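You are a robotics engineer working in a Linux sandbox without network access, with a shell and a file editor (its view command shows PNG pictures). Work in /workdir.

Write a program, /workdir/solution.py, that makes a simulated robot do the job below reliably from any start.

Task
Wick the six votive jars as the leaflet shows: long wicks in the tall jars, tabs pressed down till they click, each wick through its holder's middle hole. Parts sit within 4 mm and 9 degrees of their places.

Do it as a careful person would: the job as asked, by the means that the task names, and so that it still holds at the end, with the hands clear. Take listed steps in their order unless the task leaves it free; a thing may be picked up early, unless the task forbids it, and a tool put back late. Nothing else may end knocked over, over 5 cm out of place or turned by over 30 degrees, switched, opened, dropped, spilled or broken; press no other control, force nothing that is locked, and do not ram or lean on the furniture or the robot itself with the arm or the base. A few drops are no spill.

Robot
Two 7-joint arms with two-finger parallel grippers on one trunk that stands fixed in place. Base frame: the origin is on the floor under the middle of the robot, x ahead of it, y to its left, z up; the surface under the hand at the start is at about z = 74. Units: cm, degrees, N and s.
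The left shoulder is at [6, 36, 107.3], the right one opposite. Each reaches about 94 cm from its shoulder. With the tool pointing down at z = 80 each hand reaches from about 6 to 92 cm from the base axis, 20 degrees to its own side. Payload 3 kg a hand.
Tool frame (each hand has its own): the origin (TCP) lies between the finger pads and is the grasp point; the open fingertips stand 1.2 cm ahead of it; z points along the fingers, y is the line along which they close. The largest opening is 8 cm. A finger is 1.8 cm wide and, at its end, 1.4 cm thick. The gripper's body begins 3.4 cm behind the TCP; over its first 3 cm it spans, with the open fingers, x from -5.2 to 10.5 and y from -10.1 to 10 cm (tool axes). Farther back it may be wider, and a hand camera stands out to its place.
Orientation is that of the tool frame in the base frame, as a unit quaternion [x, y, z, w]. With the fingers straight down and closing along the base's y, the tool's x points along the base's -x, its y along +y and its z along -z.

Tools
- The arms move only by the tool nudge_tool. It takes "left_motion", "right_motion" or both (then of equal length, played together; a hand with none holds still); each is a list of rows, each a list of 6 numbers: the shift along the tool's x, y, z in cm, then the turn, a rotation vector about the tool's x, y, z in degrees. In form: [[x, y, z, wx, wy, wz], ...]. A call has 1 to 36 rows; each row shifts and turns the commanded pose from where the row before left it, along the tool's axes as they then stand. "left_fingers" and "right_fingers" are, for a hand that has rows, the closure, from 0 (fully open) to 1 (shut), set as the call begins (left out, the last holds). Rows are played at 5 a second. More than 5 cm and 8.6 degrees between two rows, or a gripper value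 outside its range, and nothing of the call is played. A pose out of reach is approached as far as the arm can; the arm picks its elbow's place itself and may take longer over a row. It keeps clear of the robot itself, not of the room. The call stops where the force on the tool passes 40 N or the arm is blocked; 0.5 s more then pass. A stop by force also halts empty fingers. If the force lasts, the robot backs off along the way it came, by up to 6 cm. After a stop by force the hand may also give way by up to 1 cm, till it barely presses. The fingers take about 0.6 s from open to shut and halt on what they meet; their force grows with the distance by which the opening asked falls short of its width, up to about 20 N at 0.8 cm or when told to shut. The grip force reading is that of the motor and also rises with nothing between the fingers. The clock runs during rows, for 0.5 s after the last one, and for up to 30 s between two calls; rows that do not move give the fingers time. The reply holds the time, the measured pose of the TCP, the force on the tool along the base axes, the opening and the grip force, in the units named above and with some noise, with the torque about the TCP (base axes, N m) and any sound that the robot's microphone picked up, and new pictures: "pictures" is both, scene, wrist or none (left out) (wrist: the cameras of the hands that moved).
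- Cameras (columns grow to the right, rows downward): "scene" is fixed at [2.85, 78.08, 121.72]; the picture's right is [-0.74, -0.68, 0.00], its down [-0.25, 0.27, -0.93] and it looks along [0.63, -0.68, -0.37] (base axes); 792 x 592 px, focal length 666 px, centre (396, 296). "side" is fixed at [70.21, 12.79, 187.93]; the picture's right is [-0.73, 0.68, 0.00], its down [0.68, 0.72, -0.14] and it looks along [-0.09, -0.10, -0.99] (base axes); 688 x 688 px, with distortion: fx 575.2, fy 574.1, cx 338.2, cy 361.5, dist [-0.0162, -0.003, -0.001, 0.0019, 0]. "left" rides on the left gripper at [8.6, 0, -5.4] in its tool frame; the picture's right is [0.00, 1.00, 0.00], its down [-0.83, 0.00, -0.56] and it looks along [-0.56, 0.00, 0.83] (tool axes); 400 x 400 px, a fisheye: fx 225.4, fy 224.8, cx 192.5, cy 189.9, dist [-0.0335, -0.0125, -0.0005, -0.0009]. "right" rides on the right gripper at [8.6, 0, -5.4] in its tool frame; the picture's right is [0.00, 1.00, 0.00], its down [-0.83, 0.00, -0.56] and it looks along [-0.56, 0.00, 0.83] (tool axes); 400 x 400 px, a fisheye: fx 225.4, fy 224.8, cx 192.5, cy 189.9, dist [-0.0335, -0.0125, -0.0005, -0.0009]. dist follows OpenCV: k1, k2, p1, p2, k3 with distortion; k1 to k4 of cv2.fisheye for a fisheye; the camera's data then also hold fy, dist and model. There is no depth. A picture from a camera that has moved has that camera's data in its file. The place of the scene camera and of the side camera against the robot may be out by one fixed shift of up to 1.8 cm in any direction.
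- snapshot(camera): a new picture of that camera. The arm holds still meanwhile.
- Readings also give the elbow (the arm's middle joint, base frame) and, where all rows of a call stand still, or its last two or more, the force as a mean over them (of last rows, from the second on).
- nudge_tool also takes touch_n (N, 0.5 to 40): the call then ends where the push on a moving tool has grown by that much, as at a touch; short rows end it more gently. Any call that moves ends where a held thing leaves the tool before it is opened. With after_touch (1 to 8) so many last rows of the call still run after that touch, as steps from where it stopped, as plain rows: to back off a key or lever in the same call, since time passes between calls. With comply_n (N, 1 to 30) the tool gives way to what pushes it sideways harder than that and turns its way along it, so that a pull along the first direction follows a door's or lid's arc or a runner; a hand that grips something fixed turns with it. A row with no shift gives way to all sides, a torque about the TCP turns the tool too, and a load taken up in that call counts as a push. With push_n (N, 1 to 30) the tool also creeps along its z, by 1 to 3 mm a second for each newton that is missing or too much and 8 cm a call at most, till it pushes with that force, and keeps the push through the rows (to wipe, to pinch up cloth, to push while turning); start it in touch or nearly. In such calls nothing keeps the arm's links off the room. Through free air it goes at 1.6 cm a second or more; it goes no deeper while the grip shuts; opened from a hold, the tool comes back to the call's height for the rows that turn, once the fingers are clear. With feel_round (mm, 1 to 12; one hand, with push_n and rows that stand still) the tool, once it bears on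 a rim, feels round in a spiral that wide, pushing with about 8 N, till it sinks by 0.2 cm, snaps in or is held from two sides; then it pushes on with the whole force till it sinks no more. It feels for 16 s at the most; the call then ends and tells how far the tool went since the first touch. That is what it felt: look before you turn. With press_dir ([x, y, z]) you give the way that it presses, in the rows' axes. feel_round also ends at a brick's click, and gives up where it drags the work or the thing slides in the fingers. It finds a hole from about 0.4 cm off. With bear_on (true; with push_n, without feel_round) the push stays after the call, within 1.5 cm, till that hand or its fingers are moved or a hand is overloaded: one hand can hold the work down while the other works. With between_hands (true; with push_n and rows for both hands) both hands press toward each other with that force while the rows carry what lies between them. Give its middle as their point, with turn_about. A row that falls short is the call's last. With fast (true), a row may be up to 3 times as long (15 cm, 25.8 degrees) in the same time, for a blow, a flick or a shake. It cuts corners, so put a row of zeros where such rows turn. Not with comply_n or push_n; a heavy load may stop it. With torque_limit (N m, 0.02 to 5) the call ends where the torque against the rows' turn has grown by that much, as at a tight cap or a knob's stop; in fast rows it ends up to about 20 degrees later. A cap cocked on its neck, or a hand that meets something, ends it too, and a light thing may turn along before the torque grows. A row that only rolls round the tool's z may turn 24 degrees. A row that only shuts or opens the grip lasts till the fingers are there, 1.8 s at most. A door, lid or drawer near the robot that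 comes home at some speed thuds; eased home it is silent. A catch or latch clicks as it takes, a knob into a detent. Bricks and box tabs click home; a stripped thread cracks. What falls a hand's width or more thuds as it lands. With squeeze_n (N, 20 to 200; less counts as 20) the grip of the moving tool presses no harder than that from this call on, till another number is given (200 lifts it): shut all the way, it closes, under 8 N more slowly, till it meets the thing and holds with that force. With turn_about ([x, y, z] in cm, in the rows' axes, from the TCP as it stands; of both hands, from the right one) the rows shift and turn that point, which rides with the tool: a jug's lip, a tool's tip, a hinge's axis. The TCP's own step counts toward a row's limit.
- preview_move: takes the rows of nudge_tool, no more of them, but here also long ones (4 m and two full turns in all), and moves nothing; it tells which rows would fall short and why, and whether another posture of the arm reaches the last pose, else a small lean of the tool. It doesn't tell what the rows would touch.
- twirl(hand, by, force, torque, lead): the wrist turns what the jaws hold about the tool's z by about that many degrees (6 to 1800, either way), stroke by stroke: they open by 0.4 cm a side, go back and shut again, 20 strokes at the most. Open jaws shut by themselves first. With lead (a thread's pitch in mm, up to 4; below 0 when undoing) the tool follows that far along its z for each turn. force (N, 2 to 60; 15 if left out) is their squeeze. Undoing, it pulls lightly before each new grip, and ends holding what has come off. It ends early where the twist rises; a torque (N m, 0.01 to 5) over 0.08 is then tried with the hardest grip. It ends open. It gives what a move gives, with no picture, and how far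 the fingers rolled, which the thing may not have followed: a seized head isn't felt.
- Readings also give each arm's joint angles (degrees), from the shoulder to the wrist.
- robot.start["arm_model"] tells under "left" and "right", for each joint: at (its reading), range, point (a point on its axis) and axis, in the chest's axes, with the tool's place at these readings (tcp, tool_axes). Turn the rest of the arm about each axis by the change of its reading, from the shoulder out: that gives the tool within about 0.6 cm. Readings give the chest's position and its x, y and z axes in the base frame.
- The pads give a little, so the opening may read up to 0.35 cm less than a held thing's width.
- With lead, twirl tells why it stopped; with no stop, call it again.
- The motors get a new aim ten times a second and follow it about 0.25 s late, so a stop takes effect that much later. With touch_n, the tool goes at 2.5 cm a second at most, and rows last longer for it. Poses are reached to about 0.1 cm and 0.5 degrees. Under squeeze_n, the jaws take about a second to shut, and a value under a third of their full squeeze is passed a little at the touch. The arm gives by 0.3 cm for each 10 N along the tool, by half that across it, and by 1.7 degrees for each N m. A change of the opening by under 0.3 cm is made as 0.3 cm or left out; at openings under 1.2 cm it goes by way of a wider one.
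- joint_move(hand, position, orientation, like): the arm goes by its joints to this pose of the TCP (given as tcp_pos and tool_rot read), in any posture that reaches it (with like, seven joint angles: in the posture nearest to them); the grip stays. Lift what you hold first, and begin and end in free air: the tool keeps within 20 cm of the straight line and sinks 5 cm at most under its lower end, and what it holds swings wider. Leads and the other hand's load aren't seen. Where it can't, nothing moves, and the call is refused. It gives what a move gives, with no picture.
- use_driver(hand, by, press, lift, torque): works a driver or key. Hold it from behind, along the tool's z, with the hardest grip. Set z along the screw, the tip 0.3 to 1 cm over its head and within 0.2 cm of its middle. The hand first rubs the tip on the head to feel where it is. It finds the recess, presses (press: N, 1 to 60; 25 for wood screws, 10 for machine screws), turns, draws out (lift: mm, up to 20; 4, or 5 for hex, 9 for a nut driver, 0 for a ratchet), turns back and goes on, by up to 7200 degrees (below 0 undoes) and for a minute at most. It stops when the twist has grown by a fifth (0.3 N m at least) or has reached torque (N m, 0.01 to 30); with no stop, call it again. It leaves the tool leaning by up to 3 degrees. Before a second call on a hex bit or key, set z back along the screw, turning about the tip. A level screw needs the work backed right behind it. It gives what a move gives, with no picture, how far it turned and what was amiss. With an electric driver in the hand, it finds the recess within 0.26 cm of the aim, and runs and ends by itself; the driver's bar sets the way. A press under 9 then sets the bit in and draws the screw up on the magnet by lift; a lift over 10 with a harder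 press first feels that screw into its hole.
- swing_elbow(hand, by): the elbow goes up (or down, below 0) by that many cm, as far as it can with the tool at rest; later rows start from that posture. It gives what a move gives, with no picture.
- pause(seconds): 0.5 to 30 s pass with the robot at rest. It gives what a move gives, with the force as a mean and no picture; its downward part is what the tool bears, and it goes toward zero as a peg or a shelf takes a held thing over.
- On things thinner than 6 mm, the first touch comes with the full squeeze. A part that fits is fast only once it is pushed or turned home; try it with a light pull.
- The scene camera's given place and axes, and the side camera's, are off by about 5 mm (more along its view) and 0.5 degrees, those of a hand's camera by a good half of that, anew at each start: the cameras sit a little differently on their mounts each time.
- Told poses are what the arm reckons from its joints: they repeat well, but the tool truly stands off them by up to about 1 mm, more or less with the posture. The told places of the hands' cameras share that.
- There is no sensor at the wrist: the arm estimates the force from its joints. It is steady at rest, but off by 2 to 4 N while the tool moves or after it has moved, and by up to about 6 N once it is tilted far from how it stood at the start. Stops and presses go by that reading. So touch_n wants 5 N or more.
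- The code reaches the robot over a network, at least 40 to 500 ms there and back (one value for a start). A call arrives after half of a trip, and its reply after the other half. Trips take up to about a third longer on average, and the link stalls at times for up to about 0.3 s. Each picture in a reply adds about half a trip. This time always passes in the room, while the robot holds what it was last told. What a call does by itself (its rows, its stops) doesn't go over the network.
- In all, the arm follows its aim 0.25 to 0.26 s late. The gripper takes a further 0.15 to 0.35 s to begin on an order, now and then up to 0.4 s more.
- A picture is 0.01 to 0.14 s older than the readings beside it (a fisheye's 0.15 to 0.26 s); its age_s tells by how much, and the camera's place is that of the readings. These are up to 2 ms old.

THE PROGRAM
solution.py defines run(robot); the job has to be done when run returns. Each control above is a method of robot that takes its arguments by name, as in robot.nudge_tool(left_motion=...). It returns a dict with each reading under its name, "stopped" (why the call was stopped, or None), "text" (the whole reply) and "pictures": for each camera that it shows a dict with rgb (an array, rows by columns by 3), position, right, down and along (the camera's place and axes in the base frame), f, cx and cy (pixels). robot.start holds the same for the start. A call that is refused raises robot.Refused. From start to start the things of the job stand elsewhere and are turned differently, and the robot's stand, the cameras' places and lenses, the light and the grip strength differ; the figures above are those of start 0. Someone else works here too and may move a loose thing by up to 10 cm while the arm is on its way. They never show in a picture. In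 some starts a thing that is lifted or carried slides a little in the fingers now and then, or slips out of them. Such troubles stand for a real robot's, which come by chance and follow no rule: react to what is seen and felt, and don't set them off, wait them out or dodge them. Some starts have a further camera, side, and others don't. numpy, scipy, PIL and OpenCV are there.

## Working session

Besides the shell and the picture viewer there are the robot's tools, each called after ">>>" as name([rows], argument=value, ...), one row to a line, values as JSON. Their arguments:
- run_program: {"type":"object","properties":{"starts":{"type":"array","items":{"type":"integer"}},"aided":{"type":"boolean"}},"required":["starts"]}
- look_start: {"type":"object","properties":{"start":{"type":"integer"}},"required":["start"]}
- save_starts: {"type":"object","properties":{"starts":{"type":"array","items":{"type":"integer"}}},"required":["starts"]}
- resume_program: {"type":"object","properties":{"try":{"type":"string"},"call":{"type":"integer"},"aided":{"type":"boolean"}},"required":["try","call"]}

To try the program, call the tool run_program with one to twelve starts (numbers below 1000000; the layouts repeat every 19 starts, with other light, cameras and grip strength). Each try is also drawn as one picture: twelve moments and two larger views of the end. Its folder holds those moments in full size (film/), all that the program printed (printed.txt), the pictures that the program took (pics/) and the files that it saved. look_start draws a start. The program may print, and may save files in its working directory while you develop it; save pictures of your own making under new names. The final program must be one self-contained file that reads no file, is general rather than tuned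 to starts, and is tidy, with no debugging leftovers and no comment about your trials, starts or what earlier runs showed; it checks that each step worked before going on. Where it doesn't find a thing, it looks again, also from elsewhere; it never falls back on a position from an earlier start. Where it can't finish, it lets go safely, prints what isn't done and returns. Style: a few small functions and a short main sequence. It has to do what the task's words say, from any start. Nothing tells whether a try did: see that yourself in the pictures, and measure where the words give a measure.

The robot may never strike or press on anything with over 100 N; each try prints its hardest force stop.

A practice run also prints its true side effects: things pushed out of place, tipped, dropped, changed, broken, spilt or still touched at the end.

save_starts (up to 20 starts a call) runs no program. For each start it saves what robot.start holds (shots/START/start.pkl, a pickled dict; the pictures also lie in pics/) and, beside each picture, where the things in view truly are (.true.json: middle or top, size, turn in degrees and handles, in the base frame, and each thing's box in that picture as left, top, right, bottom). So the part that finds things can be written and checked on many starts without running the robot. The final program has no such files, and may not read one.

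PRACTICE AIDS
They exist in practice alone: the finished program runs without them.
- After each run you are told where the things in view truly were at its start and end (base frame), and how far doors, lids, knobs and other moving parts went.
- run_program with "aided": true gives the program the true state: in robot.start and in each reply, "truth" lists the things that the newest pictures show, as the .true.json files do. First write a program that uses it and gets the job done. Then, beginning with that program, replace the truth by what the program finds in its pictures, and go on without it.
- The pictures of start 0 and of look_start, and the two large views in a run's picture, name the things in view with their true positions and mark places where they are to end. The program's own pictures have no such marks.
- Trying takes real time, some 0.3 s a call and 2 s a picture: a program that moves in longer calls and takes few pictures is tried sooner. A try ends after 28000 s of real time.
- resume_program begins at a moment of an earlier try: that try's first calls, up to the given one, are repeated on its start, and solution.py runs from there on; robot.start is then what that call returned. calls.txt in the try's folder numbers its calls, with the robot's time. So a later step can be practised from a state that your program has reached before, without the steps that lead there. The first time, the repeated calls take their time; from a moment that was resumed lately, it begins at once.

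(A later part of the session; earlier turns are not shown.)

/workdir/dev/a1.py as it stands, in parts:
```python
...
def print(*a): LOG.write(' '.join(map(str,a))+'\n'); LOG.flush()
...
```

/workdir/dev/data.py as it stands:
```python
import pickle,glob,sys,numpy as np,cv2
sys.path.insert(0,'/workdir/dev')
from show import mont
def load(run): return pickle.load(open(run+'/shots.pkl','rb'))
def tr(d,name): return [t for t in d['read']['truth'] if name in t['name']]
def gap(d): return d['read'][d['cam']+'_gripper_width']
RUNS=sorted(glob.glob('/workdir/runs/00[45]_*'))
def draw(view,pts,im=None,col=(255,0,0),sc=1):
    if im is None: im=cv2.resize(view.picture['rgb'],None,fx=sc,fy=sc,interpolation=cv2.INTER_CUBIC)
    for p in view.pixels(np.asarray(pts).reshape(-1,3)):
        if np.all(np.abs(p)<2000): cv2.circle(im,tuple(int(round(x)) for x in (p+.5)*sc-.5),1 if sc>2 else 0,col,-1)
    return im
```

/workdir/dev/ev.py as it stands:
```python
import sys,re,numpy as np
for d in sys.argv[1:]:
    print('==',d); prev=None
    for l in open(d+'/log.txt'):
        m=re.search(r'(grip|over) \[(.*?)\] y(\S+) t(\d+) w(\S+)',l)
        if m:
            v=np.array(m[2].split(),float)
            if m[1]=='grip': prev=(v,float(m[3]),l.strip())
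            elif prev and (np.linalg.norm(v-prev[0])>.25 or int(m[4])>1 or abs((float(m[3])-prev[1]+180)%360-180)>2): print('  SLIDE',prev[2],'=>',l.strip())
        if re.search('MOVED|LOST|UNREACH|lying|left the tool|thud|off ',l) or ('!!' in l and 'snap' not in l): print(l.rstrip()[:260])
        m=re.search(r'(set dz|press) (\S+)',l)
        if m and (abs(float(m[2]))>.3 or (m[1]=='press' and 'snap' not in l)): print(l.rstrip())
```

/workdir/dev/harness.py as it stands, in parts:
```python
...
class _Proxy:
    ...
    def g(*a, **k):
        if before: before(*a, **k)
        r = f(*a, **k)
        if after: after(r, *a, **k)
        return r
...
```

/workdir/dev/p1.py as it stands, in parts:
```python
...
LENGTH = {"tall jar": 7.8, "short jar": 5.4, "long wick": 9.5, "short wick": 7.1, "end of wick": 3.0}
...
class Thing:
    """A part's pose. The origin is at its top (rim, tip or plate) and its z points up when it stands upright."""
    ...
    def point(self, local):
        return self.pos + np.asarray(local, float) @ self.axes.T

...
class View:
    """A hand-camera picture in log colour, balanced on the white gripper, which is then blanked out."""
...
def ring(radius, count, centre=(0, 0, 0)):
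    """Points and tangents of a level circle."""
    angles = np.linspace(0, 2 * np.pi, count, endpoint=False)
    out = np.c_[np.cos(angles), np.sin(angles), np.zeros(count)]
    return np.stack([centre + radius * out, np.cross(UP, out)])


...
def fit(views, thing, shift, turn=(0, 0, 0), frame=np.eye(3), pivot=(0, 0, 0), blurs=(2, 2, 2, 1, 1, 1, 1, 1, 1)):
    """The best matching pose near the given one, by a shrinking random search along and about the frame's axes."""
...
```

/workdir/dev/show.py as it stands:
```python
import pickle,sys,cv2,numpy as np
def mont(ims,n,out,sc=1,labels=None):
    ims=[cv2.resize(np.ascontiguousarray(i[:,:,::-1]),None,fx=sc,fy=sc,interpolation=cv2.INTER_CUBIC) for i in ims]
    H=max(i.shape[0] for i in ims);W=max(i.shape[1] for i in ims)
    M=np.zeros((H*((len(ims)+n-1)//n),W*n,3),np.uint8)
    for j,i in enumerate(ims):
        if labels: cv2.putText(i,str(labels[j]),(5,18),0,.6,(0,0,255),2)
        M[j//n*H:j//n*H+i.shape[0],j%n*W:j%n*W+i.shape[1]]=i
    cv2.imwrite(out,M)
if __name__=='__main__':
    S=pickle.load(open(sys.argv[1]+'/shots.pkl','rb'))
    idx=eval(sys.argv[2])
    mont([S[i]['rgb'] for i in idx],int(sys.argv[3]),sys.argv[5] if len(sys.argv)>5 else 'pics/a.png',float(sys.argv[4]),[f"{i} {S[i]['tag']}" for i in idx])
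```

```bash
cd /workdir; cut -c1-230 runs/008_start0/log.txt | head -150
```

```text
   3.3 #2    shot 0 left [ 70.    18.   104.68   0.   -20.  ] survey
   8.5 #4    shot 1 left [ 72.    52.   104.06   0.   -20.  ] survey
  12.7 #6    shot 2 left [ 55.    60.   104.01  -0.   -20.  ] survey
  17.6 #8    shot 3 left [ 48.  30. 104.   0. -20.] survey
  27.5 #11    shot 4 right [ 70. -20. 104.   0. -20.] survey
  31.5 #13    shot 5 right [ 55. -20. 104.   0. -20.] survey
  31.5 #13 map True 
      <board [60.92  7.16 75.1 ] y8 l0 s0.57 | err [-0.18 -0.24  0.  ] dy0> 
      <tall jar [61.09 27.26 77.9 ] y0 l0 s0.65 | err [-0.51 -0.14 -0.  ]> 
      <tall jar [81.48 49.24 77.9 ] y0 l0 s0.59 | err [-0.42 -0.16 -0.  ]> 
      <short jar [50.93 27.63 76.7 ] y0 l0 s0.59 | err [-0.47 -0.17  0.  ]> 
      <short jar [70.9  39.44 76.7 ] y0 l0 s0.57 | err [-0.3  -0.06  0.  ]> 
      <tall jar [78.05 29.83 77.9 ] y0 l0 s0.52 | err [-0.45 -0.17 -0.  ]> 
      <short jar [67.84 51.11 76.7 ] y0 l0 s0.51 | err [-0.36 -0.29  0.  ]>
  42.2 #15    shot 6 right [ 57.1  -19.21  86.76 -72.23   0.  ] take_stock/calibrate_camera/look_at
  49.8 #17    shot 7 right [ 56.84 -19.71  84.91  17.77   0.  ] take_stock/calibrate_camera/look_at
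  57.1 #19    shot 8 right [ 57.33 -19.96  84.75 107.77   0.  ] take_stock/calibrate_camera/look_at
  62.3 #22    shot 9 right [ 56.8  -18.3   94.03 107.77 -25.  ] take_stock/calibrate_camera/look_at
  62.3 #22 calibrate True 4 [-0.01 -0.04 -0.16] [ 0.23 -0.16 -0.01]
  74.0 #24    shot 10 right [ 72.06 -20.89  94.45 -29.78   0.  ] take_stock/look_at
  81.1 #26    shot 11 right [ 73.18 -27.08  94.45  50.22   0.  ] take_stock/look_at
 102.5 #31    shot 12 left [  57.71  -19.51   85.49 -137.33    0.  ] take_stock/calibrate_camera/look_at
 110.0 #33    shot 13 left [ 57.15 -19.49  84.8  -47.33   0.  ] take_stock/calibrate_camera/look_at
 117.6 #35    shot 14 left [ 57.13 -20.04  84.74  42.67   0.  ] take_stock/calibrate_camera/look_at
 122.7 #38    shot 15 left [ 58.42 -18.86  94.03  42.67 -25.  ] take_stock/calibrate_camera/look_at
 122.7 #38 calibrate True 4 [0.3  0.38 0.34] [-0.11  0.    0.12]
 132.8 #40    shot 16 left [ 61.37   5.71  92.46 -72.71 -25.  ] take_stock/look_at
 140.3 #42    shot 17 left [ 62.37   7.61  92.36  17.29 -25.  ] take_stock/look_at
 140.3 #42 stock 
      <board [61.07  7.49 75.1 ] y9 l0 s0.66 | err [-0.03  0.09  0.  ] dy1> 
      <tall jar [61.09 27.26 77.9 ] y0 l0 s0.65 | err [-0.51 -0.14 -0.  ]> 
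      <tall jar [81.48 49.24 77.9 ] y0 l0 s0.59 | err [-0.42 -0.16 -0.  ]> 
      <short jar [50.93 27.63 76.7 ] y0 l0 s0.59 | err [-0.47 -0.17  0.  ]> 
      <short jar [70.9  39.44 76.7 ] y0 l0 s0.57 | err [-0.3  -0.06  0.  ]> 
      <tall jar [78.05 29.83 77.9 ] y0 l0 s0.52 | err [-0.45 -0.17 -0.  ]> 
      <short jar [67.84 51.11 76.7 ] y0 l0 s0.51 | err [-0.36 -0.29  0.  ]> 
      <short wick [ 74.87 -33.    78.55] y0 l0 s0.64> 
      <short wick [ 75.46 -28.98  78.55] y0 l0 s0.66> 
      <short wick [ 76.17 -25.09  78.55] y0 l0 s0.71> 
      <long wick [ 76.86 -21.17  79.75] y0 l0 s0.70 | err [ 0.06 -0.17  0.05]> 
      <long wick [ 77.53 -17.22  79.75] y0 l0 s0.68 | err [ 0.13 -0.12  0.05]> 
      <long wick [ 78.21 -13.26  79.75] y0 l0 s0.64 | err [ 0.11 -0.16  0.05]> 
      <holder [ 63.71 -35.79  76.45] y-159 l0 s0.00 | err [-0.09 -0.19 -0.05] dy-1> 
      <holder [ 62.14 -31.78  76.45] y-159 l0 s0.00 | err [-0.06 -0.18 -0.05] dy-1> 
      <holder [ 60.57 -27.78  76.45] y-159 l0 s0.00 | err [-0.03 -0.18 -0.05] dy-1> 
      <holder [ 58.99 -23.78  76.45] y-159 l0 s0.00 | err [ 0.09 -0.08 -0.05] dy-1> 
      <holder [ 57.42 -19.78  76.45] y-159 l0 s0.00 | err [ 0.12 -0.08 -0.05] dy-1> 
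      <holder [ 55.84 -15.78  76.45] y-159 l0 s0.00 | err [ 0.14 -0.08 -0.05] dy-1>
 140.3 #43 PICK left <tall jar [61.09 27.26 77.9 ] y0 l0 s0.65 | err [-0.51 -0.14 -0.  ]> (0, 0, -0.8) [ 61.09  27.26  81.   -15.     0.  ] gap 8.0 cost 0.1
 146.0 #45    shot 18 left [ 61.09  27.26  86.91 -15.     0.  ] pick
 146.0 #45    confirm <tall jar [61.09 27.26 77.9 ] y0 l0 s0.65 | err [-0.51 -0.14 -0.  ]> -> <tall jar [61.55 27.47 77.9 ] y0 l0 s0.75 | err [-0.05  0.07 -0.  ]>
 151.2 #48    lower left -0.08 [-2.7  1.5  0.2] 
 153.4 #49    got 5.69 <tall jar [61.53 27.42 77.9 ] y-0 l0 s0.75 | err [-0.07  0.02 -0.  ]>
 159.7 #52    shot 19 left [ 51.96   1.06  85.16 -30.     0.1 ] seat_jar
 159.7 #52    load <tall jar [52.03  1.01 82.12] y-15 l0 s0.75 | err [-0.07  0.01  0.02]> -> <tall jar [52.1   1.07 82.12] y-15 l0 s0.44 | err [0.   0.07 0.02]>
 163.7 #54    lower left 0.62 [0.5 1.3 0.3] <tall jar [52.02  0.98 78.92] y-15 l0 s0.44 | err [0.02 0.08 0.02]>
 170.3 #58    shot 20 left [ 51.97   0.92  86.97 -30.27   0.22] seat_jar/release
 170.3 #58    confirm <tall jar [51.93  1.06 78.9 ] y0 l0 s0.00 | err [-0.07  0.16 -0.  ]> -> <tall jar [51.93  1.05 78.9 ] y0 l0 s0.54 | err [-0.07  0.15 -0.  ]>
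 170.3 #58 DONE seat_jar <tall jar [51.93  1.05 78.9 ] y0 l0 s0.54 | err [-0.07  0.15 -0.  ]>
 170.3 #59 PICK left <tall jar [78.05 29.83 77.9 ] y0 l0 s0.52 | err [-0.45 -0.17 -0.  ]> (0, 0, -0.8) [78.05 29.83 81.    0.    0.  ] gap 8.0 cost 0.1
 177.5 #61    shot 21 left [78.05 29.83 86.07  0.    0.  ] pick
 177.5 #61    confirm <tall jar [78.05 29.83 77.9 ] y0 l0 s0.52 | err [-0.45 -0.17 -0.  ]> -> <tall jar [78.39 30.07 77.9 ] y0 l0 s0.65 | err [-0.11  0.07 -0.  ]>
 182.6 #64    lower left 0.02 [-1.2 -0.1  1.8] 
 184.9 #65    got 5.68 <tall jar [78.39 30.06 77.9 ] y0 l0 s0.65 | err [-0.11  0.06 -0.  ]>
 191.6 #68    shot 22 left [ 61.86   2.53  85.23 -30.    -0.23] seat_jar
 191.6 #68    load <tall jar [61.78  2.59 82.04] y-30 l0 s0.65 | err [-0.02  0.09 -0.06]> -> <tall jar [61.84  2.63 82.04] y-30 l0 s0.33 | err [ 0.04  0.13 -0.06]>
 195.6 #70    lower left 0.58 [-1.1  0.4  2.3] <tall jar [61.89  2.61 78.88] y-30 l0 s0.33 | err [-0.01  0.11 -0.02]>
 202.1 #74    shot 23 left [ 61.86   2.56  87.   -29.55  -0.14] seat_jar/release
 202.1 #74    confirm <tall jar [61.81  2.54 78.9 ] y0 l0 s0.00 | err [-0.09  0.04 -0.  ]> -> <tall jar [61.75  2.67 78.9 ] y0 l0 s0.52 | err [-0.15  0.17 -0.  ]>
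 202.1 #74 DONE seat_jar <tall jar [61.75  2.67 78.9 ] y0 l0 s0.52 | err [-0.15  0.17 -0.  ]>
 202.1 #75 PICK left <tall jar [81.48 49.24 77.9 ] y0 l0 s0.59 | err [-0.42 -0.16 -0.  ]> (0, 0, -0.8) [81.48 49.24 81.   15.    0.  ] gap 8.0 cost 0.1
 209.9 #77    shot 24 left [81.48 49.24 86.06 15.    0.  ] pick
 209.9 #77    confirm <tall jar [81.48 49.24 77.9 ] y0 l0 s0.59 | err [-0.42 -0.16 -0.  ]> -> <tall jar [81.84 49.53 77.9 ] y0 l0 s0.74 | err [-0.06  0.13 -0.  ]>
 215.2 #80    lower left 0.01 [-1.3  0.1  0.8] 
 217.6 #81    got 5.79 <tall jar [81.85 49.48 77.9 ] y-0 l0 s0.74 | err [-0.05 -0.02 -0.  ]>
 225.3 #84    shot 25 left [ 71.72   4.02  85.19 -30.    -0.11] seat_jar
 225.3 #84    load <tall jar [71.69  3.96 82.08] y-45 l0 s0.74 | err [-0.01  0.06 -0.02]> -> <tall jar [71.66  4.1  82.08] y-45 l0 s0.46 | err [-0.04  0.2  -0.02]>
 230.9 #87    lower left 0.61 [-0.3 -0.1  1. ] <tall jar [71.77  4.02 78.91] y-45 l0 s0.46 | err [-0.03  0.22  0.01]>
 237.9 #91    shot 26 left [ 71.82   3.86  87.   -30.38  -0.22] seat_jar/release
 237.9 #91    confirm <tall jar [71.7   4.03 78.9 ] y0 l0 s0.00 | err [-0.1   0.23 -0.  ]> -> <tall jar [71.77  3.95 78.9 ] y0 l0 s0.62 | err [-0.03  0.15 -0.  ]>
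 237.9 #91 DONE seat_jar <tall jar [71.77  3.95 78.9 ] y0 l0 s0.62 | err [-0.03  0.15 -0.  ]>
 237.9 #92 PICK left <short jar [50.93 27.63 76.7 ] y0 l0 s0.59 | err [-0.47 -0.17  0.  ]> (0, 0, -0.8) [ 50.93  27.63  78.6  -15.     0.  ] gap 8.0 cost 0.0
 244.9 #94    shot 27 left [ 50.93  27.63  83.91 -15.     0.  ] pick
 244.9 #94    confirm <short jar [50.93 27.63 76.7 ] y0 l0 s0.59 | err [-0.47 -0.17  0.  ]> -> <short jar [51.32 27.91 76.7 ] y0 l0 s0.71 | err [-0.08  0.11  0.  ]>
 248.6 #96    lower left 0.03 [-1.1 -0.4  2.1] 
 250.9 #97    got 5.69 <short jar [51.3  27.85 76.7 ] y-0 l0 s0.71 | err [-0.1   0.05  0.  ]>
 256.4 #100    shot 28 left [ 50.34  10.99  82.84 -30.    -0.1 ] seat_jar
 256.4 #100    load <short jar [50.38 10.87 80.88] y-15 l0 s0.71 | err [-0.02  0.07 -0.02]> -> <short jar [50.44 10.9  80.88] y-15 l0 s0.58 | err [ 0.04  0.1  -0.02]>
 261.5 #103    lower left 0.59 [-1.3 -0.8  2. ] <short jar [50.48 10.93 77.69] y-15 l0 s0.58 | err [ 0.08  0.03 -0.01]>
 268.1 #107    shot 29 left [ 50.31  10.95  84.62 -29.55   0.11] seat_jar/release
 268.1 #107    confirm <short jar [50.44 10.95 77.7 ] y0 l0 s0.00 | err [0.04 0.05 0.  ]> -> <short jar [50.41 10.92 77.7 ] y0 l0 s0.67 | err [0.01 0.02 0.  ]>
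 268.1 #107 DONE seat_jar <short jar [50.41 10.92 77.7 ] y0 l0 s0.67 | err [0.01 0.02 0.  ]>
 268.1 #108 PICK left <short jar [70.9  39.44 76.7 ] y0 l0 s0.57 | err [-0.3  -0.06  0.  ]> (0, 0, -0.8) [70.9  39.44 78.6   0.    0.  ] gap 8.0 cost 0.0
 275.0 #110    shot 30 left [70.9  39.44 83.69  0.    0.  ] pick
 275.0 #110    confirm <short jar [70.9  39.44 76.7 ] y0 l0 s0.57 | err [-0.3  -0.06  0.  ]> -> <short jar [71.16 39.67 76.7 ] y0 l0 s0.74 | err [-0.04  0.17  0.  ]>
 280.1 #113    lower left -0.02 [-2.7  0.6  1.7] 
 282.5 #114    got 5.79 <short jar [71.16 39.61 76.7 ] y-0 l0 s0.74 | err [-0.04  0.01  0.  ]>
 288.8 #117    shot 31 left [ 60.36  12.42  82.8  -30.    -0.11] seat_jar
 288.8 #117    load <short jar [60.37 12.42 80.85] y-30 l0 s0.74 | err [-0.03  0.02 -0.05]> -> <short jar [60.47 12.42 80.85] y-30 l0 s0.60 | err [ 0.07  0.02 -0.05]>
 292.6 #119    lower left 0.61 [-0.9  0.5  1.5] <short jar [60.37 12.41 77.71] y-30 l0 s0.60 | err [0.07 0.01 0.01]>
 299.0 #123    shot 32 left [ 60.31  12.39  84.61 -30.27  -0.41] seat_jar/release
 299.0 #123    confirm <short jar [60.33 12.43 77.7 ] y0 l0 s0.00 | err [0.03 0.03 0.  ]> -> <short jar [60.27 12.45 77.7 ] y0 l0 s0.69 | err [-0.03  0.05  0.  ]>
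 299.0 #123 DONE seat_jar <short jar [60.27 12.45 77.7 ] y0 l0 s0.69 | err [-0.03  0.05  0.  ]>
 299.0 #124 PICK left <short jar [67.84 51.11 76.7 ] y0 l0 s0.51 | err [-0.36 -0.29  0.  ]> (0, 0, -0.8) [67.84 51.11 78.6  15.    0.  ] gap 8.0 cost 0.0
 305.7 #126    shot 33 left [67.84 51.11 83.67 15.    0.  ] pick
 305.7 #126    confirm <short jar [67.84 51.11 76.7 ] y0 l0 s0.51 | err [-0.36 -0.29  0.  ]> -> <short jar [68.14 51.5  76.7 ] y0 l0 s0.74 | err [-0.06  0.1   0.  ]>
 310.6 #129    lower left 0.04 [ 0.2 -0.5  2.4] 
 312.9 #130    got 5.69 <short jar [68.13 51.55 76.7 ] y0 l0 s0.74 | err [-0.07  0.05  0.  ]>
 320.4 #133    shot 34 left [ 70.21  13.94  82.82 -30.     0.01] seat_jar
 320.4 #133    load <short jar [70.21 13.94 80.94] y-45 l0 s0.74 | err [0.01 0.04 0.04]> -> <short jar [70.26 13.92 80.94] y-45 l0 s0.45 | err [0.06 0.02 0.04]>
 324.3 #135    lower left 0.63 [-0.8  0.1  0.6] <short jar [70.25 13.93 77.73] y-45 l0 s0.45 | err [0.05 0.03 0.03]>
 331.2 #139    shot 35 left [ 70.18  13.97  84.64 -30.02   0.22] seat_jar/release
 331.2 #139    confirm <short jar [70.22 13.92 77.7 ] y0 l0 s0.00 | err [0.02 0.02 0.  ]> -> <short jar [70.2  14.04 77.7 ] y0 l0 s0.70 | err [0.   0.14 0.  ]>
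 331.2 #139 DONE seat_jar <short jar [70.2  14.04 77.7 ] y0 l0 s0.70 | err [0.   0.14 0.  ]>
 331.2 #140 PICK right <long wick [ 78.21 -13.26  79.75] y0 l0 s0.64 | err [ 0.11 -0.16  0.05]> (0, 0, -0.7) [ 78.21 -13.26  84.3   15.     0.  ] gap 2.41 cost 0.7
 355.7 #146    shot 36 right [ 78.21 -13.26  90.08  15.     0.  ] pick
 355.7 #146    confirm <long wick [ 78.21 -13.26  79.75] y0 l0 s0.64 | err [ 0.11 -0.16  0.05]> -> <long wick [ 78.28 -13.2   79.75] y0 l0 s0.72 | err [ 0.18 -0.1   0.05]>
 359.4 #148    lower left -0.06 [ 0.2 -1.2  3. ] 
 361.8 #149    got 0.18 <long wick [ 78.28 -13.2   79.75] y-0 l0 s0.72 | err [ 0.18 -0.1  -0.05]>
 369.1 #152    shot 37 right [51.89  1.06 94.06 30.    0.14] press_wick
 369.1 #152    load <long wick [51.86  1.08 89.42] y15 l0 s0.72 | err [ 0.26 -0.02  0.02]> -> <long wick [51.81  1.03 89.42] y15 l0 s0.69 | err [ 0.21 -0.07  0.02]>
 369.1 #152    confirm <tall jar [51.93  1.05 78.9 ] y0 l0 s0.54 | err [-0.07  0.15 -0.  ]> -> <tall jar [52.07  0.81 78.9 ] y0 l0 s0.32 | err [ 0.07 -0.09 -0.  ]>
 374.8 #155    !! ['heard: snap'] stopped in row 7 (right hand): the force on the tool changed by as much as was asked; the commanded pose now lies on the row's line, as far along as the tool got
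 374.8 #155    lower left 1.0 [-0.9  0.5 -0.9] <long wick [52.18  0.9  80.45] y15 l0 s0.69 | err [ 0.18 -0.1  -0.05]>
 381.4 #159    shot 38 right [52.18  0.95 89.96 29.8   0.33] press_wick/release
 381.4 #159    confirm <long wick [52.07  0.81 80.45] y0 l0 s0.00 | err [ 0.17 -0.09 -0.05]> -> <long wick [52.1   0.9  80.45] y0 l0 s0.66 | err [ 0.2  -0.   -0.05]>
 381.4 #159 DONE press_wick <long wick [52.1   0.9  80.45] y0 l0 s0.66 | err [ 0.2  -0.   -0.05]>
 381.4 #160 PICK right <long wick [ 77.53 -17.22  79.75] y0 l0 s0.68 | err [ 0.13 -0.12  0.05]> (0, 0, -0.7) [ 77.53 -17.22  84.3   15.     0.  ] gap 2.41 cost 0.0
 387.4 #162    shot 39 right [ 77.53 -17.22  89.36  15.     0.  ] pick
 387.4 #162    confirm <long wick [ 77.53 -17.22  79.75] y0 l0 s0.68 | err [ 0.13 -0.12  0.05]> -> <long wick [ 77.6  -17.16  79.75] y0 l0 s0.72 | err [ 0.2  -0.06  0.05]>
 391.0 #164    lower left 0.03 [ 0.1 -0.2  2.2] 
 393.6 #165    got 0.18 <long wick [ 77.59 -17.12  79.75] y0 l0 s0.72 | err [ 0.19 -0.02 -0.05]>
 400.3 #168    shot 40 right [61.8   2.65 94.15 30.   -0.16] press_wick
 400.3 #168    load <long wick [61.72  2.67 89.57] y15 l1 s0.72 | err [ 0.22 -0.03 -0.03]> -> <long wick [61.73  2.62 89.57] y15 l1 s0.70 | err [ 0.23 -0.08 -0.03]>
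 400.3 #168    confirm <tall jar [61.75  2.67 78.9 ] y0 l0 s0.52 | err [-0.15  0.17 -0.  ]> -> <tall jar [61.88  2.4  78.9 ] y0 l0 s0.35 | err [-0.02 -0.1  -0.  ]>
 406.1 #171    !! ['heard: snap'] stopped in row 8 (right hand): the force on the tool changed by as much as was asked; the commanded pose now lies on the row's line, as far along as the tool got
 406.1 #171    lower left 0.97 [-1.3 -0.7  0.3] <long wick [61.93  2.33 80.42] y15 l1 s0.70 | err [ 0.13 -0.07 -0.08]>
 412.7 #175    shot 41 right [61.98  2.38 90.02 30.13 -0.44] press_wick/release
 412.7 #175    confirm <long wick [61.88  2.4  80.45] y0 l0 s0.00 | err [ 0.08  0.   -0.05]> -> <long wick [62.02  2.41 80.45] y0 l0 s0.64 | err [ 0.22  0.01 -0.05]>
 412.7 #175 DONE press_wick <long wick [62.02  2.41 80.45] y0 l0 s0.64 | err [ 0.22  0.01 -0.05]>
 412.7 #176 PICK right <long wick [ 76.86 -21.17  79.75] y0 l0 s0.70 | err [ 0.06 -0.17  0.05]> (0, 0, -0.7) [ 76.86 -21.17  84.3   15.     0.  ] gap 2.41 cost 0.0
 418.8 #178    shot 42 right [ 76.86 -21.17  89.38  15.     0.  ] pick
 418.8 #178    confirm <long wick [ 76.86 -21.17  79.75] y0 l0 s0.70 | err [ 0.06 -0.17  0.05]> -> <long wick [ 76.94 -21.15  79.75] y0 l0 s0.72 | err [ 0.14 -0.15  0.05]>
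 423.6 #181    lower left 0.05 [0.2 1.7 1.5] 
 425.8 #182    got 0.16 <long wick [ 76.96 -21.21  79.75] y-0 l0 s0.72 | err [ 0.16 -0.11 -0.05]>
 432.9 #185    shot 43 right [71.83  3.94 94.1  30.    0.08] press_wick
 432.9 #185    load <long wick [71.68  3.98 89.69] y15 l0 s0.72 | err [ 0.18 -0.02 -0.01]> -> <long wick [71.64  3.89 89.69] y15 l0 s0.67 | err [ 0.14 -0.11 -0.01]>
 432.9 #185    confirm <tall jar [71.77  3.95 78.9 ] y0 l0 s0.62 | err [-0.03  0.15 -0.  ]> -> <tall jar [71.85  3.73 78.9 ] y0 l0 s0.47 | err [ 0.05 -0.07 -0.  ]>
 438.6 #188    !! ['heard: snap'] stopped in row 8 (right hand): the force on the tool changed by as much as was asked; the commanded pose now lies on the row's line, as far along as the tool got
 438.6 #188    lower left 1.05 [-0.4 -0.5  1.4] <long wick [71.94  3.7  80.5 ] y15 l0 s0.67 | err [ 0.14 -0.1   0.  ]>
```

View /workdir/runs/008_start0/film.png

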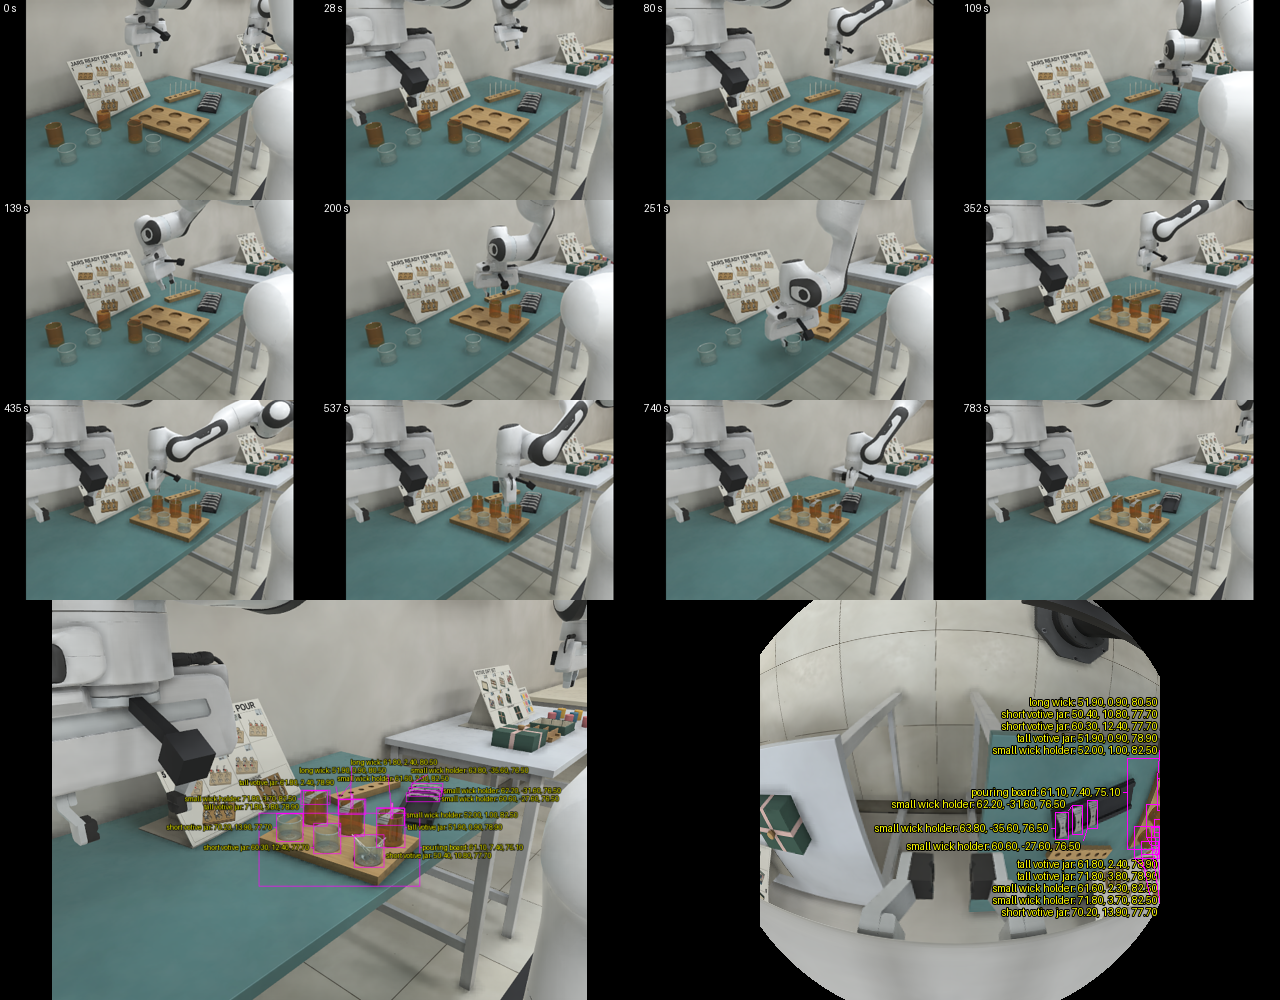

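```bash
cd /workdir; cut -c1-200 runs/008_start0/log.txt | sed -n '155,200p'; cut -c1-230 runs/008_start0/log.txt | tail -48
```

```text
 451.9 #195    shot 45 right [ 76.17 -25.09  87.21  15.     0.  ] pick
 451.9 #195    confirm <short wick [ 76.17 -25.09  78.55] y0 l0 s0.71> -> <short wick [ 76.43 -25.04  78.55] y0 l0 s0.74>
 456.8 #198    lower left 0.05 [-0.1  1.7  3.7] 
 459.0 #199    got 0.18 <short wick [ 76.44 -25.07  78.55] y0 l0 s0.74>
 467.1 #202    shot 46 right [50.39 10.88 89.24 45.    0.44] press_wick
 467.1 #202    load <short wick [50.33 10.89 85.93] y30 l0 s0.74> -> <short wick [50.68 11.21 85.37] y29 l19 s0.62>
 467.1 #202    confirm <short jar [50.41 10.92 77.7 ] y0 l0 s0.67 | err [0.01 0.02 0.  ]> -> <short jar [50.55 10.78 77.7 ] y0 l0 s0.68 | err [ 0.15 -0.12  0.  ]>
 471.7 #204    lower left 0.38 [1.4 2.3 7.7] <short wick [50.63 10.87 78.63] y30 l0 s0.62>
 473.9 #205    pushed (22,) {} [51.48 11.74 81.93] 
 480.2 #209    lower left 0.04 [-0.8  3.2  4.6] <short wick [50.72 11.07 78.3 ] y30 l1 s0.62>
 482.5 #210    pushed (22,) {} [51.62 11.85 81.81] 
 488.9 #214    lower left 0.23 [-0.6  2.7  5.2] <short wick [50.13 10.49 78.49] y30 l1 s0.62>
 491.1 #215    pushed (22,) {} [51.03 11.2  82.  ] 
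 497.7 #219    lower left 0.04 [-1.   0.3  4.3] <short wick [51.07 11.36 78.29] y30 l1 s0.62>
 499.9 #220    pushed (22,) {} [51.74 12.02 81.88] 
 506.9 #224    lower left 0.25 [0.  2.1 4.3] <short wick [50.1  10.32 78.49] y30 l0 s0.62>
 509.2 #225    pushed (22,) {} [50.83 11.02 82.01] 
 510.4 #226 SETBACK a wick's tab didn't click
 510.4 #227 PICK right <short wick [ 75.46 -28.98  78.55] y0 l0 s0.66> (0, 0, -0.7) [ 75.46 -28.98  81.9   15.     0.  ] gap 2.41 cost 0.1
 521.3 #230    shot 47 right [ 75.46 -28.98  91.4   15.     0.  ] pick
 521.3 #230    confirm <short wick [ 75.46 -28.98  78.55] y0 l0 s0.66> -> <short wick [ 75.67 -28.99  78.55] y0 l0 s0.74>
 526.5 #233    lower left -0.01 [-0.7  1.2  1.9] <short wick [ 76.16 -28.85  78.04] y-1 l18 s0.62>
 528.7 #234    got 0.18 <short wick [ 75.67 -28.98  78.55] y0 l0 s0.74>
 536.9 #237    shot 48 right [50.56 10.8  89.33 45.   -0.11] press_wick
 536.9 #237    load <short wick [50.26 10.53 85.05] y30 l0 s0.74> -> <short wick [49.96 10.21 84.35] y30 l6 s0.60>
 536.9 #237    confirm <short jar [50.55 10.78 77.7 ] y0 l0 s0.68 | err [ 0.15 -0.02  0.  ]> -> <short jar [50.49 10.73 77.7 ] y0 l0 s0.68 | err [ 0.09 -0.07  0.  ]>
 542.6 #240    lower left 0.68 [-1.9  0.   2.2] <short wick [50.44 10.86 78.94] y30 l0 s0.60>
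 544.9 #241    pushed (22,) {} [51.28 11.62 82.77] 
 551.5 #245    lower left 0.61 [ 1.2 -0.5  3.2] <short wick [50.82 11.03 78.87] y30 l1 s0.60>
 553.9 #246    pushed (22,) {} [51.46 12.06 82.41] 
 560.8 #250    lower left 0.6 [-1.5  0.   4.6] <short wick [50.29 10.55 78.86] y30 l0 s0.60>
 563.0 #251    pushed (22,) {} [50.97 11.48 82.5 ] 
 569.3 #255    lower left 0.36 [-2.4  2.2  9.2] <short wick [51.08 11.37 78.62] y30 l1 s0.60>
 571.5 #256    pushed (22,) {} [51.77 12.16 82.3 ] 
 578.5 #260    lower left 0.44 [-0.7  2.2  2.5] <short wick [49.92 10.25 78.7 ] y30 l1 s0.60>
 580.7 #261    pushed (22,) {} [50.81 11.2  82.47] 
 581.9 #262 SETBACK a wick's tab didn't click
 581.9 #263 PICK right <short wick [ 74.87 -33.    78.55] y0 l0 s0.64> (0, 0, -0.7) [ 74.87 -33.    81.9    0.     0.  ] gap 2.41 cost 0.0
 593.1 #266    shot 49 right [ 74.87 -33.    91.73   0.     0.  ] pick
 593.1 #266    confirm <short wick [ 74.87 -33.    78.55] y0 l0 s0.64> -> <short wick [ 75.03 -32.96  78.55] y0 l0 s0.72>
 598.3 #269    lower left -0.01 [-0.8 -0.3  3.5] <short wick [ 74.53 -33.04  77.81] y-15 l5 s0.60>
 600.5 #270    got 0.16 <short wick [ 75.03 -33.    78.55] y-0 l0 s0.72>
 608.3 #273    shot 50 right [50.5  10.7  89.32 45.   -0.57] press_wick
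 608.3 #273    load <short wick [50.19 10.39 84.84] y45 l0 s0.72> -> <short wick [49.96 10.1  84.84] y45 l0 s0.65>
 608.3 #273    confirm <short jar [50.49 10.73 77.7 ] y0 l0 s0.68 | err [ 0.09 -0.07  0.  ]> -> <short jar [50.54 10.69 77.7 ] y0 l0 s0.65 | err [ 0.14 -0.11  0.  ]>
 613.4 #276    lower left 1.4 [-1.4  1.8  3.5] <short wick [50.58 10.61 79.65] y45 l0 s0.65>
 631.7 #287    pushed (22,) {} [50.73 10.74 82.69] 
 637.9 #291    lower left 1.24 [-1.  -0.3  1.6] <short wick [51.16 11.3  79.49] y45 l1 s0.65>
 640.1 #292    pushed (22,) {} [51.76 11.93 82.25] 
 646.3 #296    lower left 1.14 [-0.2 -1.   3.3] <short wick [49.89 10.14 79.39] y45 l1 s0.65>
 648.5 #297    pushed (22,) {} [50.4  10.66 82.59] 
 649.8 #298 SETBACK a wick's tab didn't click
 649.8 #299 PICK right <holder [ 55.84 -15.78  76.45] y-159 l0 s0.00 | err [ 0.14 -0.08 -0.05] dy-1> (0, 0, -0.1) [ 55.84 -15.78  77.7   21.47   0.  ] gap 2.6 cost 0.1
 658.7 #302    shot 51 right [ 55.84 -15.78  85.83  21.47   0.  ] pick
 658.7 #302    confirm <holder [ 55.84 -15.78  76.45] y-159 l0 s0.00 | err [ 0.14 -0.08 -0.05] dy-1> -> <holder [ 55.83 -15.81  76.45] y-159 l0 s0.76 | err [ 0.13 -0.11 -0.05] dy-1>
 663.8 #305    lower left 0.01 [-1.1 -0.5  2.3] <short wick [ 55.48 -15.95  74.34] y22 l0 s0.65>
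 666.0 #306    got 1.36 <holder [ 55.82 -15.79  76.45] y-159 l0 s0.76 | err [ 0.12 -0.09 -0.05] dy-1>
 674.1 #309    shot 52 right [49.63  0.52 88.81 98.62 -0.85] thread_holder
 674.1 #309    load <holder [49.37  0.26 86.59] y-82 l1 s0.76 | err [ 0.07 -0.04 -0.01] dy-1 tilt1> -> <holder [49.36  0.3  86.59] y-82 l1 s0.52 | err [ 0.06 -0.   -0.01] dy-1 tilt1>
 674.1 #309    confirm <long wick [52.1   0.9  80.45] y0 l0 s0.66 | err [ 0.2  -0.   -0.05]> -> <long wick [52.06  0.92 80.45] y0 l0 s0.66 | err [ 0.16  0.02 -0.05]>
 678.7 #312    lower left 3.35 [-0.6  0.3  0.7] <holder [52.08  0.84 85.3 ] y-82 l1 s0.52 | err [ 0.08 -0.06  0.  ] dy-1 tilt1>
 683.1 #315    shot 53 right [49.6   0.51 88.92 98.62 -0.85] thread_holder
 683.1 #315    load <holder [49.52  0.48 87.72] y-82 l1 s0.52 | err [ 0.12 -0.02  0.02] dy-1 tilt1> -> <holder [49.47  0.45 87.72] y-82 l1 s0.51 | err [ 0.07 -0.05  0.02] dy-1 tilt1>
 683.1 #315    confirm <long wick [52.06  0.92 80.45] y0 l0 s0.66 | err [ 0.16  0.02 -0.05]> -> <long wick [52.02  0.71 80.45] y0 l0 s0.62 | err [ 0.12 -0.19 -0.05]>
 689.2 #318    lower left 0.52 [-1.1 -0.7  1. ] <holder [52.04  0.9  82.47] y-81 l0 s0.51 | err [ 0.04 -0.1  -0.03] dy-0>
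 696.0 #322    shot 54 right [52.11  0.88 88.74 98.6  -0.63] thread_holder/release
 696.0 #322    confirm <holder [52.02  0.71 82.45] y99 l0 s0.00 | err [ 0.02 -0.29 -0.05] dy-0> -> <holder [52.07  0.93 82.45] y98 l0 s0.62 | err [ 0.07 -0.07 -0.05] dy-1>
 696.0 #322 DONE thread_holder <holder [52.07  0.93 82.45] y98 l0 s0.62 | err [ 0.07 -0.07 -0.05] dy-1>
 696.0 #323 PICK right <holder [ 57.42 -19.78  76.45] y-159 l0 s0.00 | err [ 0.12 -0.08 -0.05] dy-1> (0, 0, -0.1) [ 57.42 -19.78  77.7   21.47   0.  ] gap 2.6 cost 0.2
 703.9 #325    shot 55 right [ 57.42 -19.78  83.3   21.47   0.  ] pick
 703.9 #325    confirm <holder [ 57.42 -19.78  76.45] y-159 l0 s0.00 | err [ 0.12 -0.08 -0.05] dy-1> -> <holder [ 57.45 -19.8   76.45] y-159 l0 s0.75 | err [ 0.15 -0.1  -0.05] dy-1>
 709.0 #328    lower left -0.01 [-1.   1.5  2.7] 
 711.2 #329    got 1.36 <holder [ 57.43 -19.76  76.45] y-159 l0 s0.75 | err [ 0.13 -0.06 -0.05] dy-1>
 719.4 #332    shot 56 right [59.55  2.04 88.7  98.78 -0.25] thread_holder
 719.4 #332    load <holder [59.54  2.11 87.5 ] y-81 l0 s0.75 | err [ 0.14 -0.09 -0.  ] dy-0> -> <holder [59.52  2.14 87.5 ] y-81 l0 s0.49 | err [ 0.12 -0.06 -0.  ] dy-0>
 719.4 #332    confirm <long wick [62.02  2.41 80.45] y0 l0 s0.64 | err [ 0.22  0.01 -0.05]> -> <long wick [61.84  2.27 80.45] y0 l0 s0.59 | err [ 0.04 -0.13 -0.05]>
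 725.4 #335    lower left 0.56 [-0.7 -0.2  0.8] <holder [61.89  2.2  82.51] y-81 l0 s0.49 | err [ 0.09 -0.    0.01] dy-0>
 732.0 #339    shot 57 right [61.92  2.17 88.76 99.08 -0.24] thread_holder/release
 732.0 #339    confirm <holder [61.84  2.27 82.45] y99 l0 s0.00 | err [ 0.24 -0.03 -0.05] dy-2> -> <holder [61.73  2.25 82.45] y100 l0 s0.65 | err [ 0.13 -0.05 -0.05] dy-1>
 732.0 #339 DONE thread_holder <holder [61.73  2.25 82.45] y100 l0 s0.65 | err [ 0.13 -0.05 -0.05] dy-1>
 732.0 #340 PICK right <holder [ 58.99 -23.78  76.45] y-159 l0 s0.00 | err [ 0.09 -0.08 -0.05] dy-1> (0, 0, -0.1) [ 58.99 -23.78  77.7   21.47   0.  ] gap 2.6 cost 0.2
 740.3 #342    shot 58 right [ 58.99 -23.78  83.31  21.47   0.  ] pick
 740.3 #342    confirm <holder [ 58.99 -23.78  76.45] y-159 l0 s0.00 | err [ 0.09 -0.08 -0.05] dy-1> -> <holder [ 59.01 -23.81  76.45] y-159 l0 s0.75 | err [ 0.11 -0.11 -0.05] dy-1>
 745.6 #345    lower left -0.05 [-1.1  0.   2.8] 
 747.9 #346    got 1.36 <holder [ 59.01 -23.8   76.45] y-159 l0 s0.75 | err [ 0.01 -0.1  -0.05] dy0>
 756.2 #349    shot 59 right [69.52  3.42 88.65 98.45 -0.13] thread_holder
 756.2 #349    load <holder [69.46  3.33 87.36] y-82 l0 s0.75 | err [ 0.06 -0.17 -0.04] dy0> -> <holder [69.43  3.42 87.36] y-82 l0 s0.46 | err [ 0.03 -0.08 -0.04] dy0>
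 756.2 #349    confirm <long wick [71.99  3.79 80.45] y0 l0 s0.62 | err [ 0.19 -0.01 -0.05]> -> <long wick [71.84  3.56 80.45] y0 l0 s0.57 | err [ 0.04 -0.24 -0.05]>
 762.3 #352    lower left 0.57 [-2.6  2.   1.9] <holder [71.92  3.63 82.52] y-82 l0 s0.46 | err [ 0.12 -0.07  0.02] dy0>
 769.2 #356    shot 60 right [71.95  3.55 88.72 98.19 -0.32] thread_holder/release
 769.2 #356    confirm <holder [71.84  3.56 82.45] y99 l0 s0.00 | err [ 0.04 -0.14 -0.05] dy1> -> <holder [71.91  3.66 82.45] y97 l0 s0.61 | err [ 0.11 -0.04 -0.05] dy-1>
 769.2 #356 DONE thread_holder <holder [71.91  3.66 82.45] y97 l0 s0.61 | err [ 0.11 -0.04 -0.05] dy-1>
 782.9 #359 VERDICT [('small wick holder', [60.6, -27.6, 76.5], np.float64(29.95), 22.0, 0), ('small wick holder', [62.2, -31.6, 76.5], np.float64(34.05), 22.0, 0), ('small wick holder', [63.8, -35.6, 76.5], np.float64(38.1), 22.0
 782.9 #359 real 1193 cpu 26
```

```bash
cd /workdir; python - <<'E'
import sys; sys.path.insert(0,'/workdir/dev')
from data import *
S=load('runs/008_start0')
mont([S[i]['rgb'][110:370,70:330] for i in (36,37,46,47,52,53)],3,'/workdir/pics/a.png',2,[36,37,46,47,52,53])
E
```

```text
(no output)
```

View /workdir/pics/a.png

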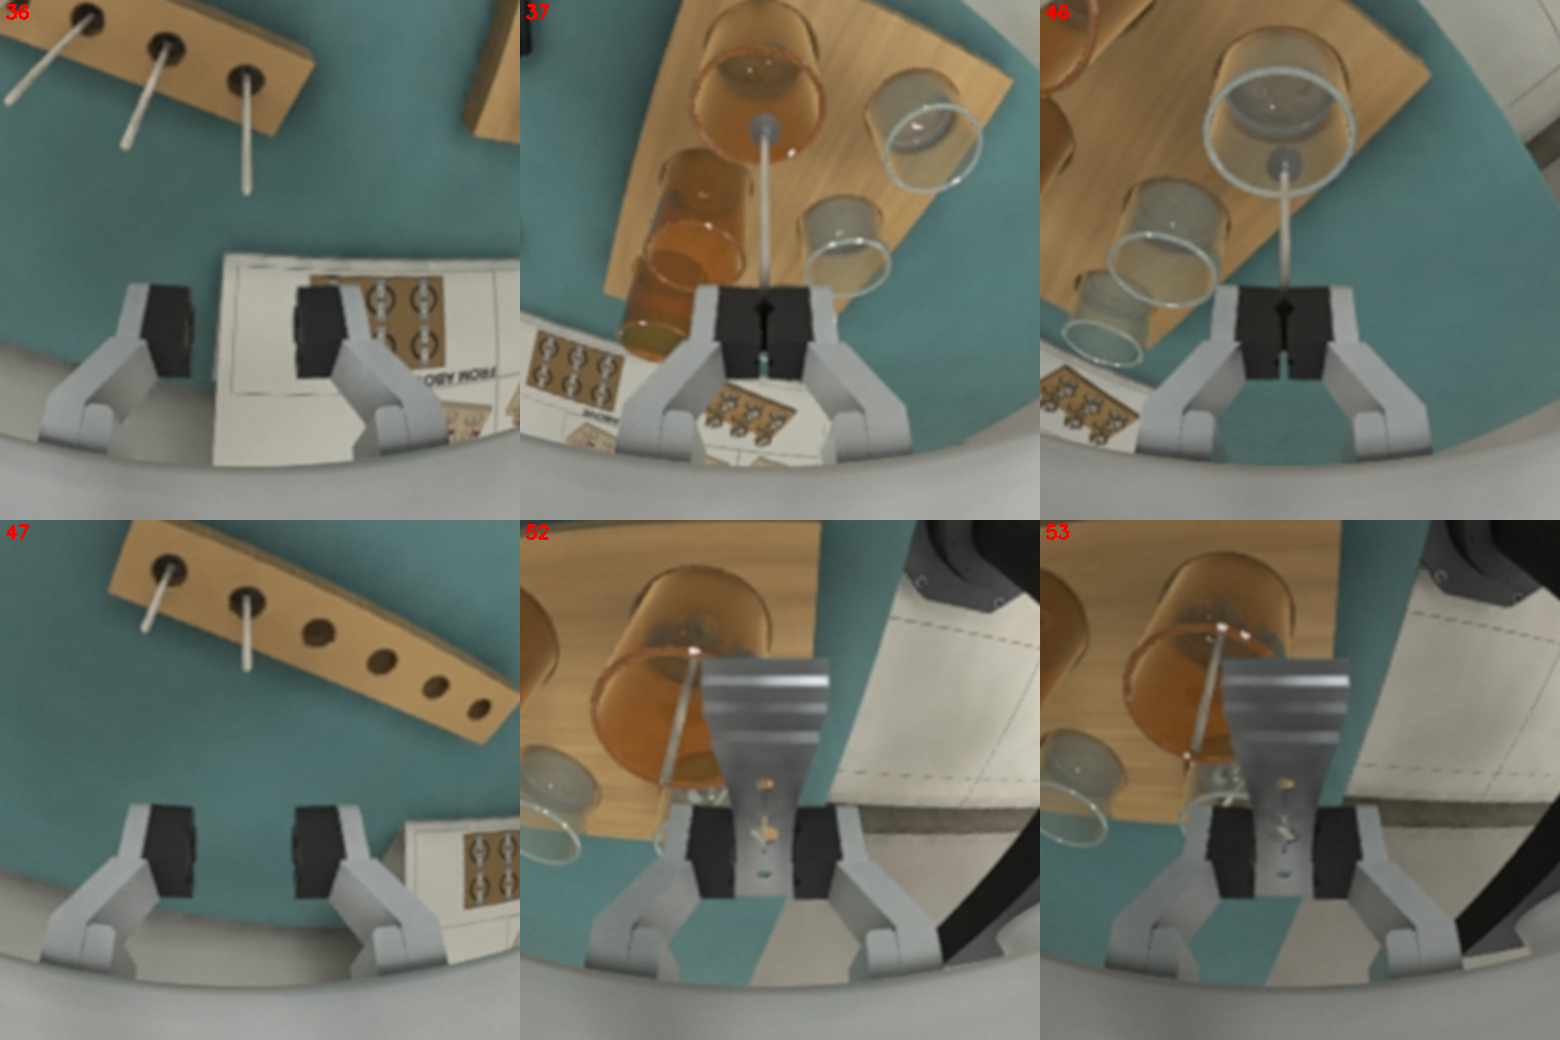

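```bash
cd /workdir; python dev/ev.py runs/004_* runs/005_* runs/006_* 2>&1 | grep -E "==|SLIDE|LOST|left the" | cut -c1-260; cat > /tmp/t9.py <<'E'
import sys; sys.path.insert(0,'/workdir/dev')
from data import *; from prog import *
np.set_printoptions(precision=2,suppress=True,linewidth=200)
S=load('/workdir/runs/008_start0'); ims=[]
for i,k in ((37,'long wick'),(40,'long wick'),(46,'short wick'),(48,'short wick')):
    d=S[i]; v=View(d,d['mount'],d['gap']); pos=np.array(d['read']['right_tcp_pos']); ax=Rotation.from_quat(d['read']['right_tool_rot']).as_matrix()
    w=Thing(k,pos+ax@[0,0,-0.2],ax@np.diag([-1,1,-1.]))
    f=fit([v],w,(.08,.05,0),frame=ax,blurs=(1,1,1,1)); g=fit([v],w,(.3,.05,.3),(0,5,0),frame=ax,pivot=(0,0,-.7))
    print(i,f.score,(f.pos-w.pos)@ax,g.score,(g.pos-w.pos)@ax,g.lean)
    im=draw(v,w.point(ring(.75,16,(0,0,-LENGTH[k]))[0]),sc=4); im=draw(v,g.point(ring(.75,16,(0,0,-LENGTH[k]))[0]),im,(0,255,0),4)
    ims.append(im[560:1160,620:920])
mont(ims,4,'/workdir/pics/a.png')
E
python /tmp/t9.py
```

```text
== runs/004_start1
37 0.6800828640684118 [ 0.06 -0.03  0.  ] 0.7090632055140189 [ 0.37 -0.03  0.61] 4.035624272252231
40 0.6874004962115452 [ 0.06 -0.02 -0.  ] 0.7191545720553505 [ 0.35 -0.01  0.56] 2.924865534239621
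46 0.5354131444080455 [-0.03 -0.   -0.  ] 0.5966656321081621 [ 0.33 -0.    0.27] 0.9992877872128285
48 0.5550787957938941 [ 0.15 -0.01 -0.  ] 0.593514238231875 [ 0.38 -0.    0.44] 3.8742144391896742
```

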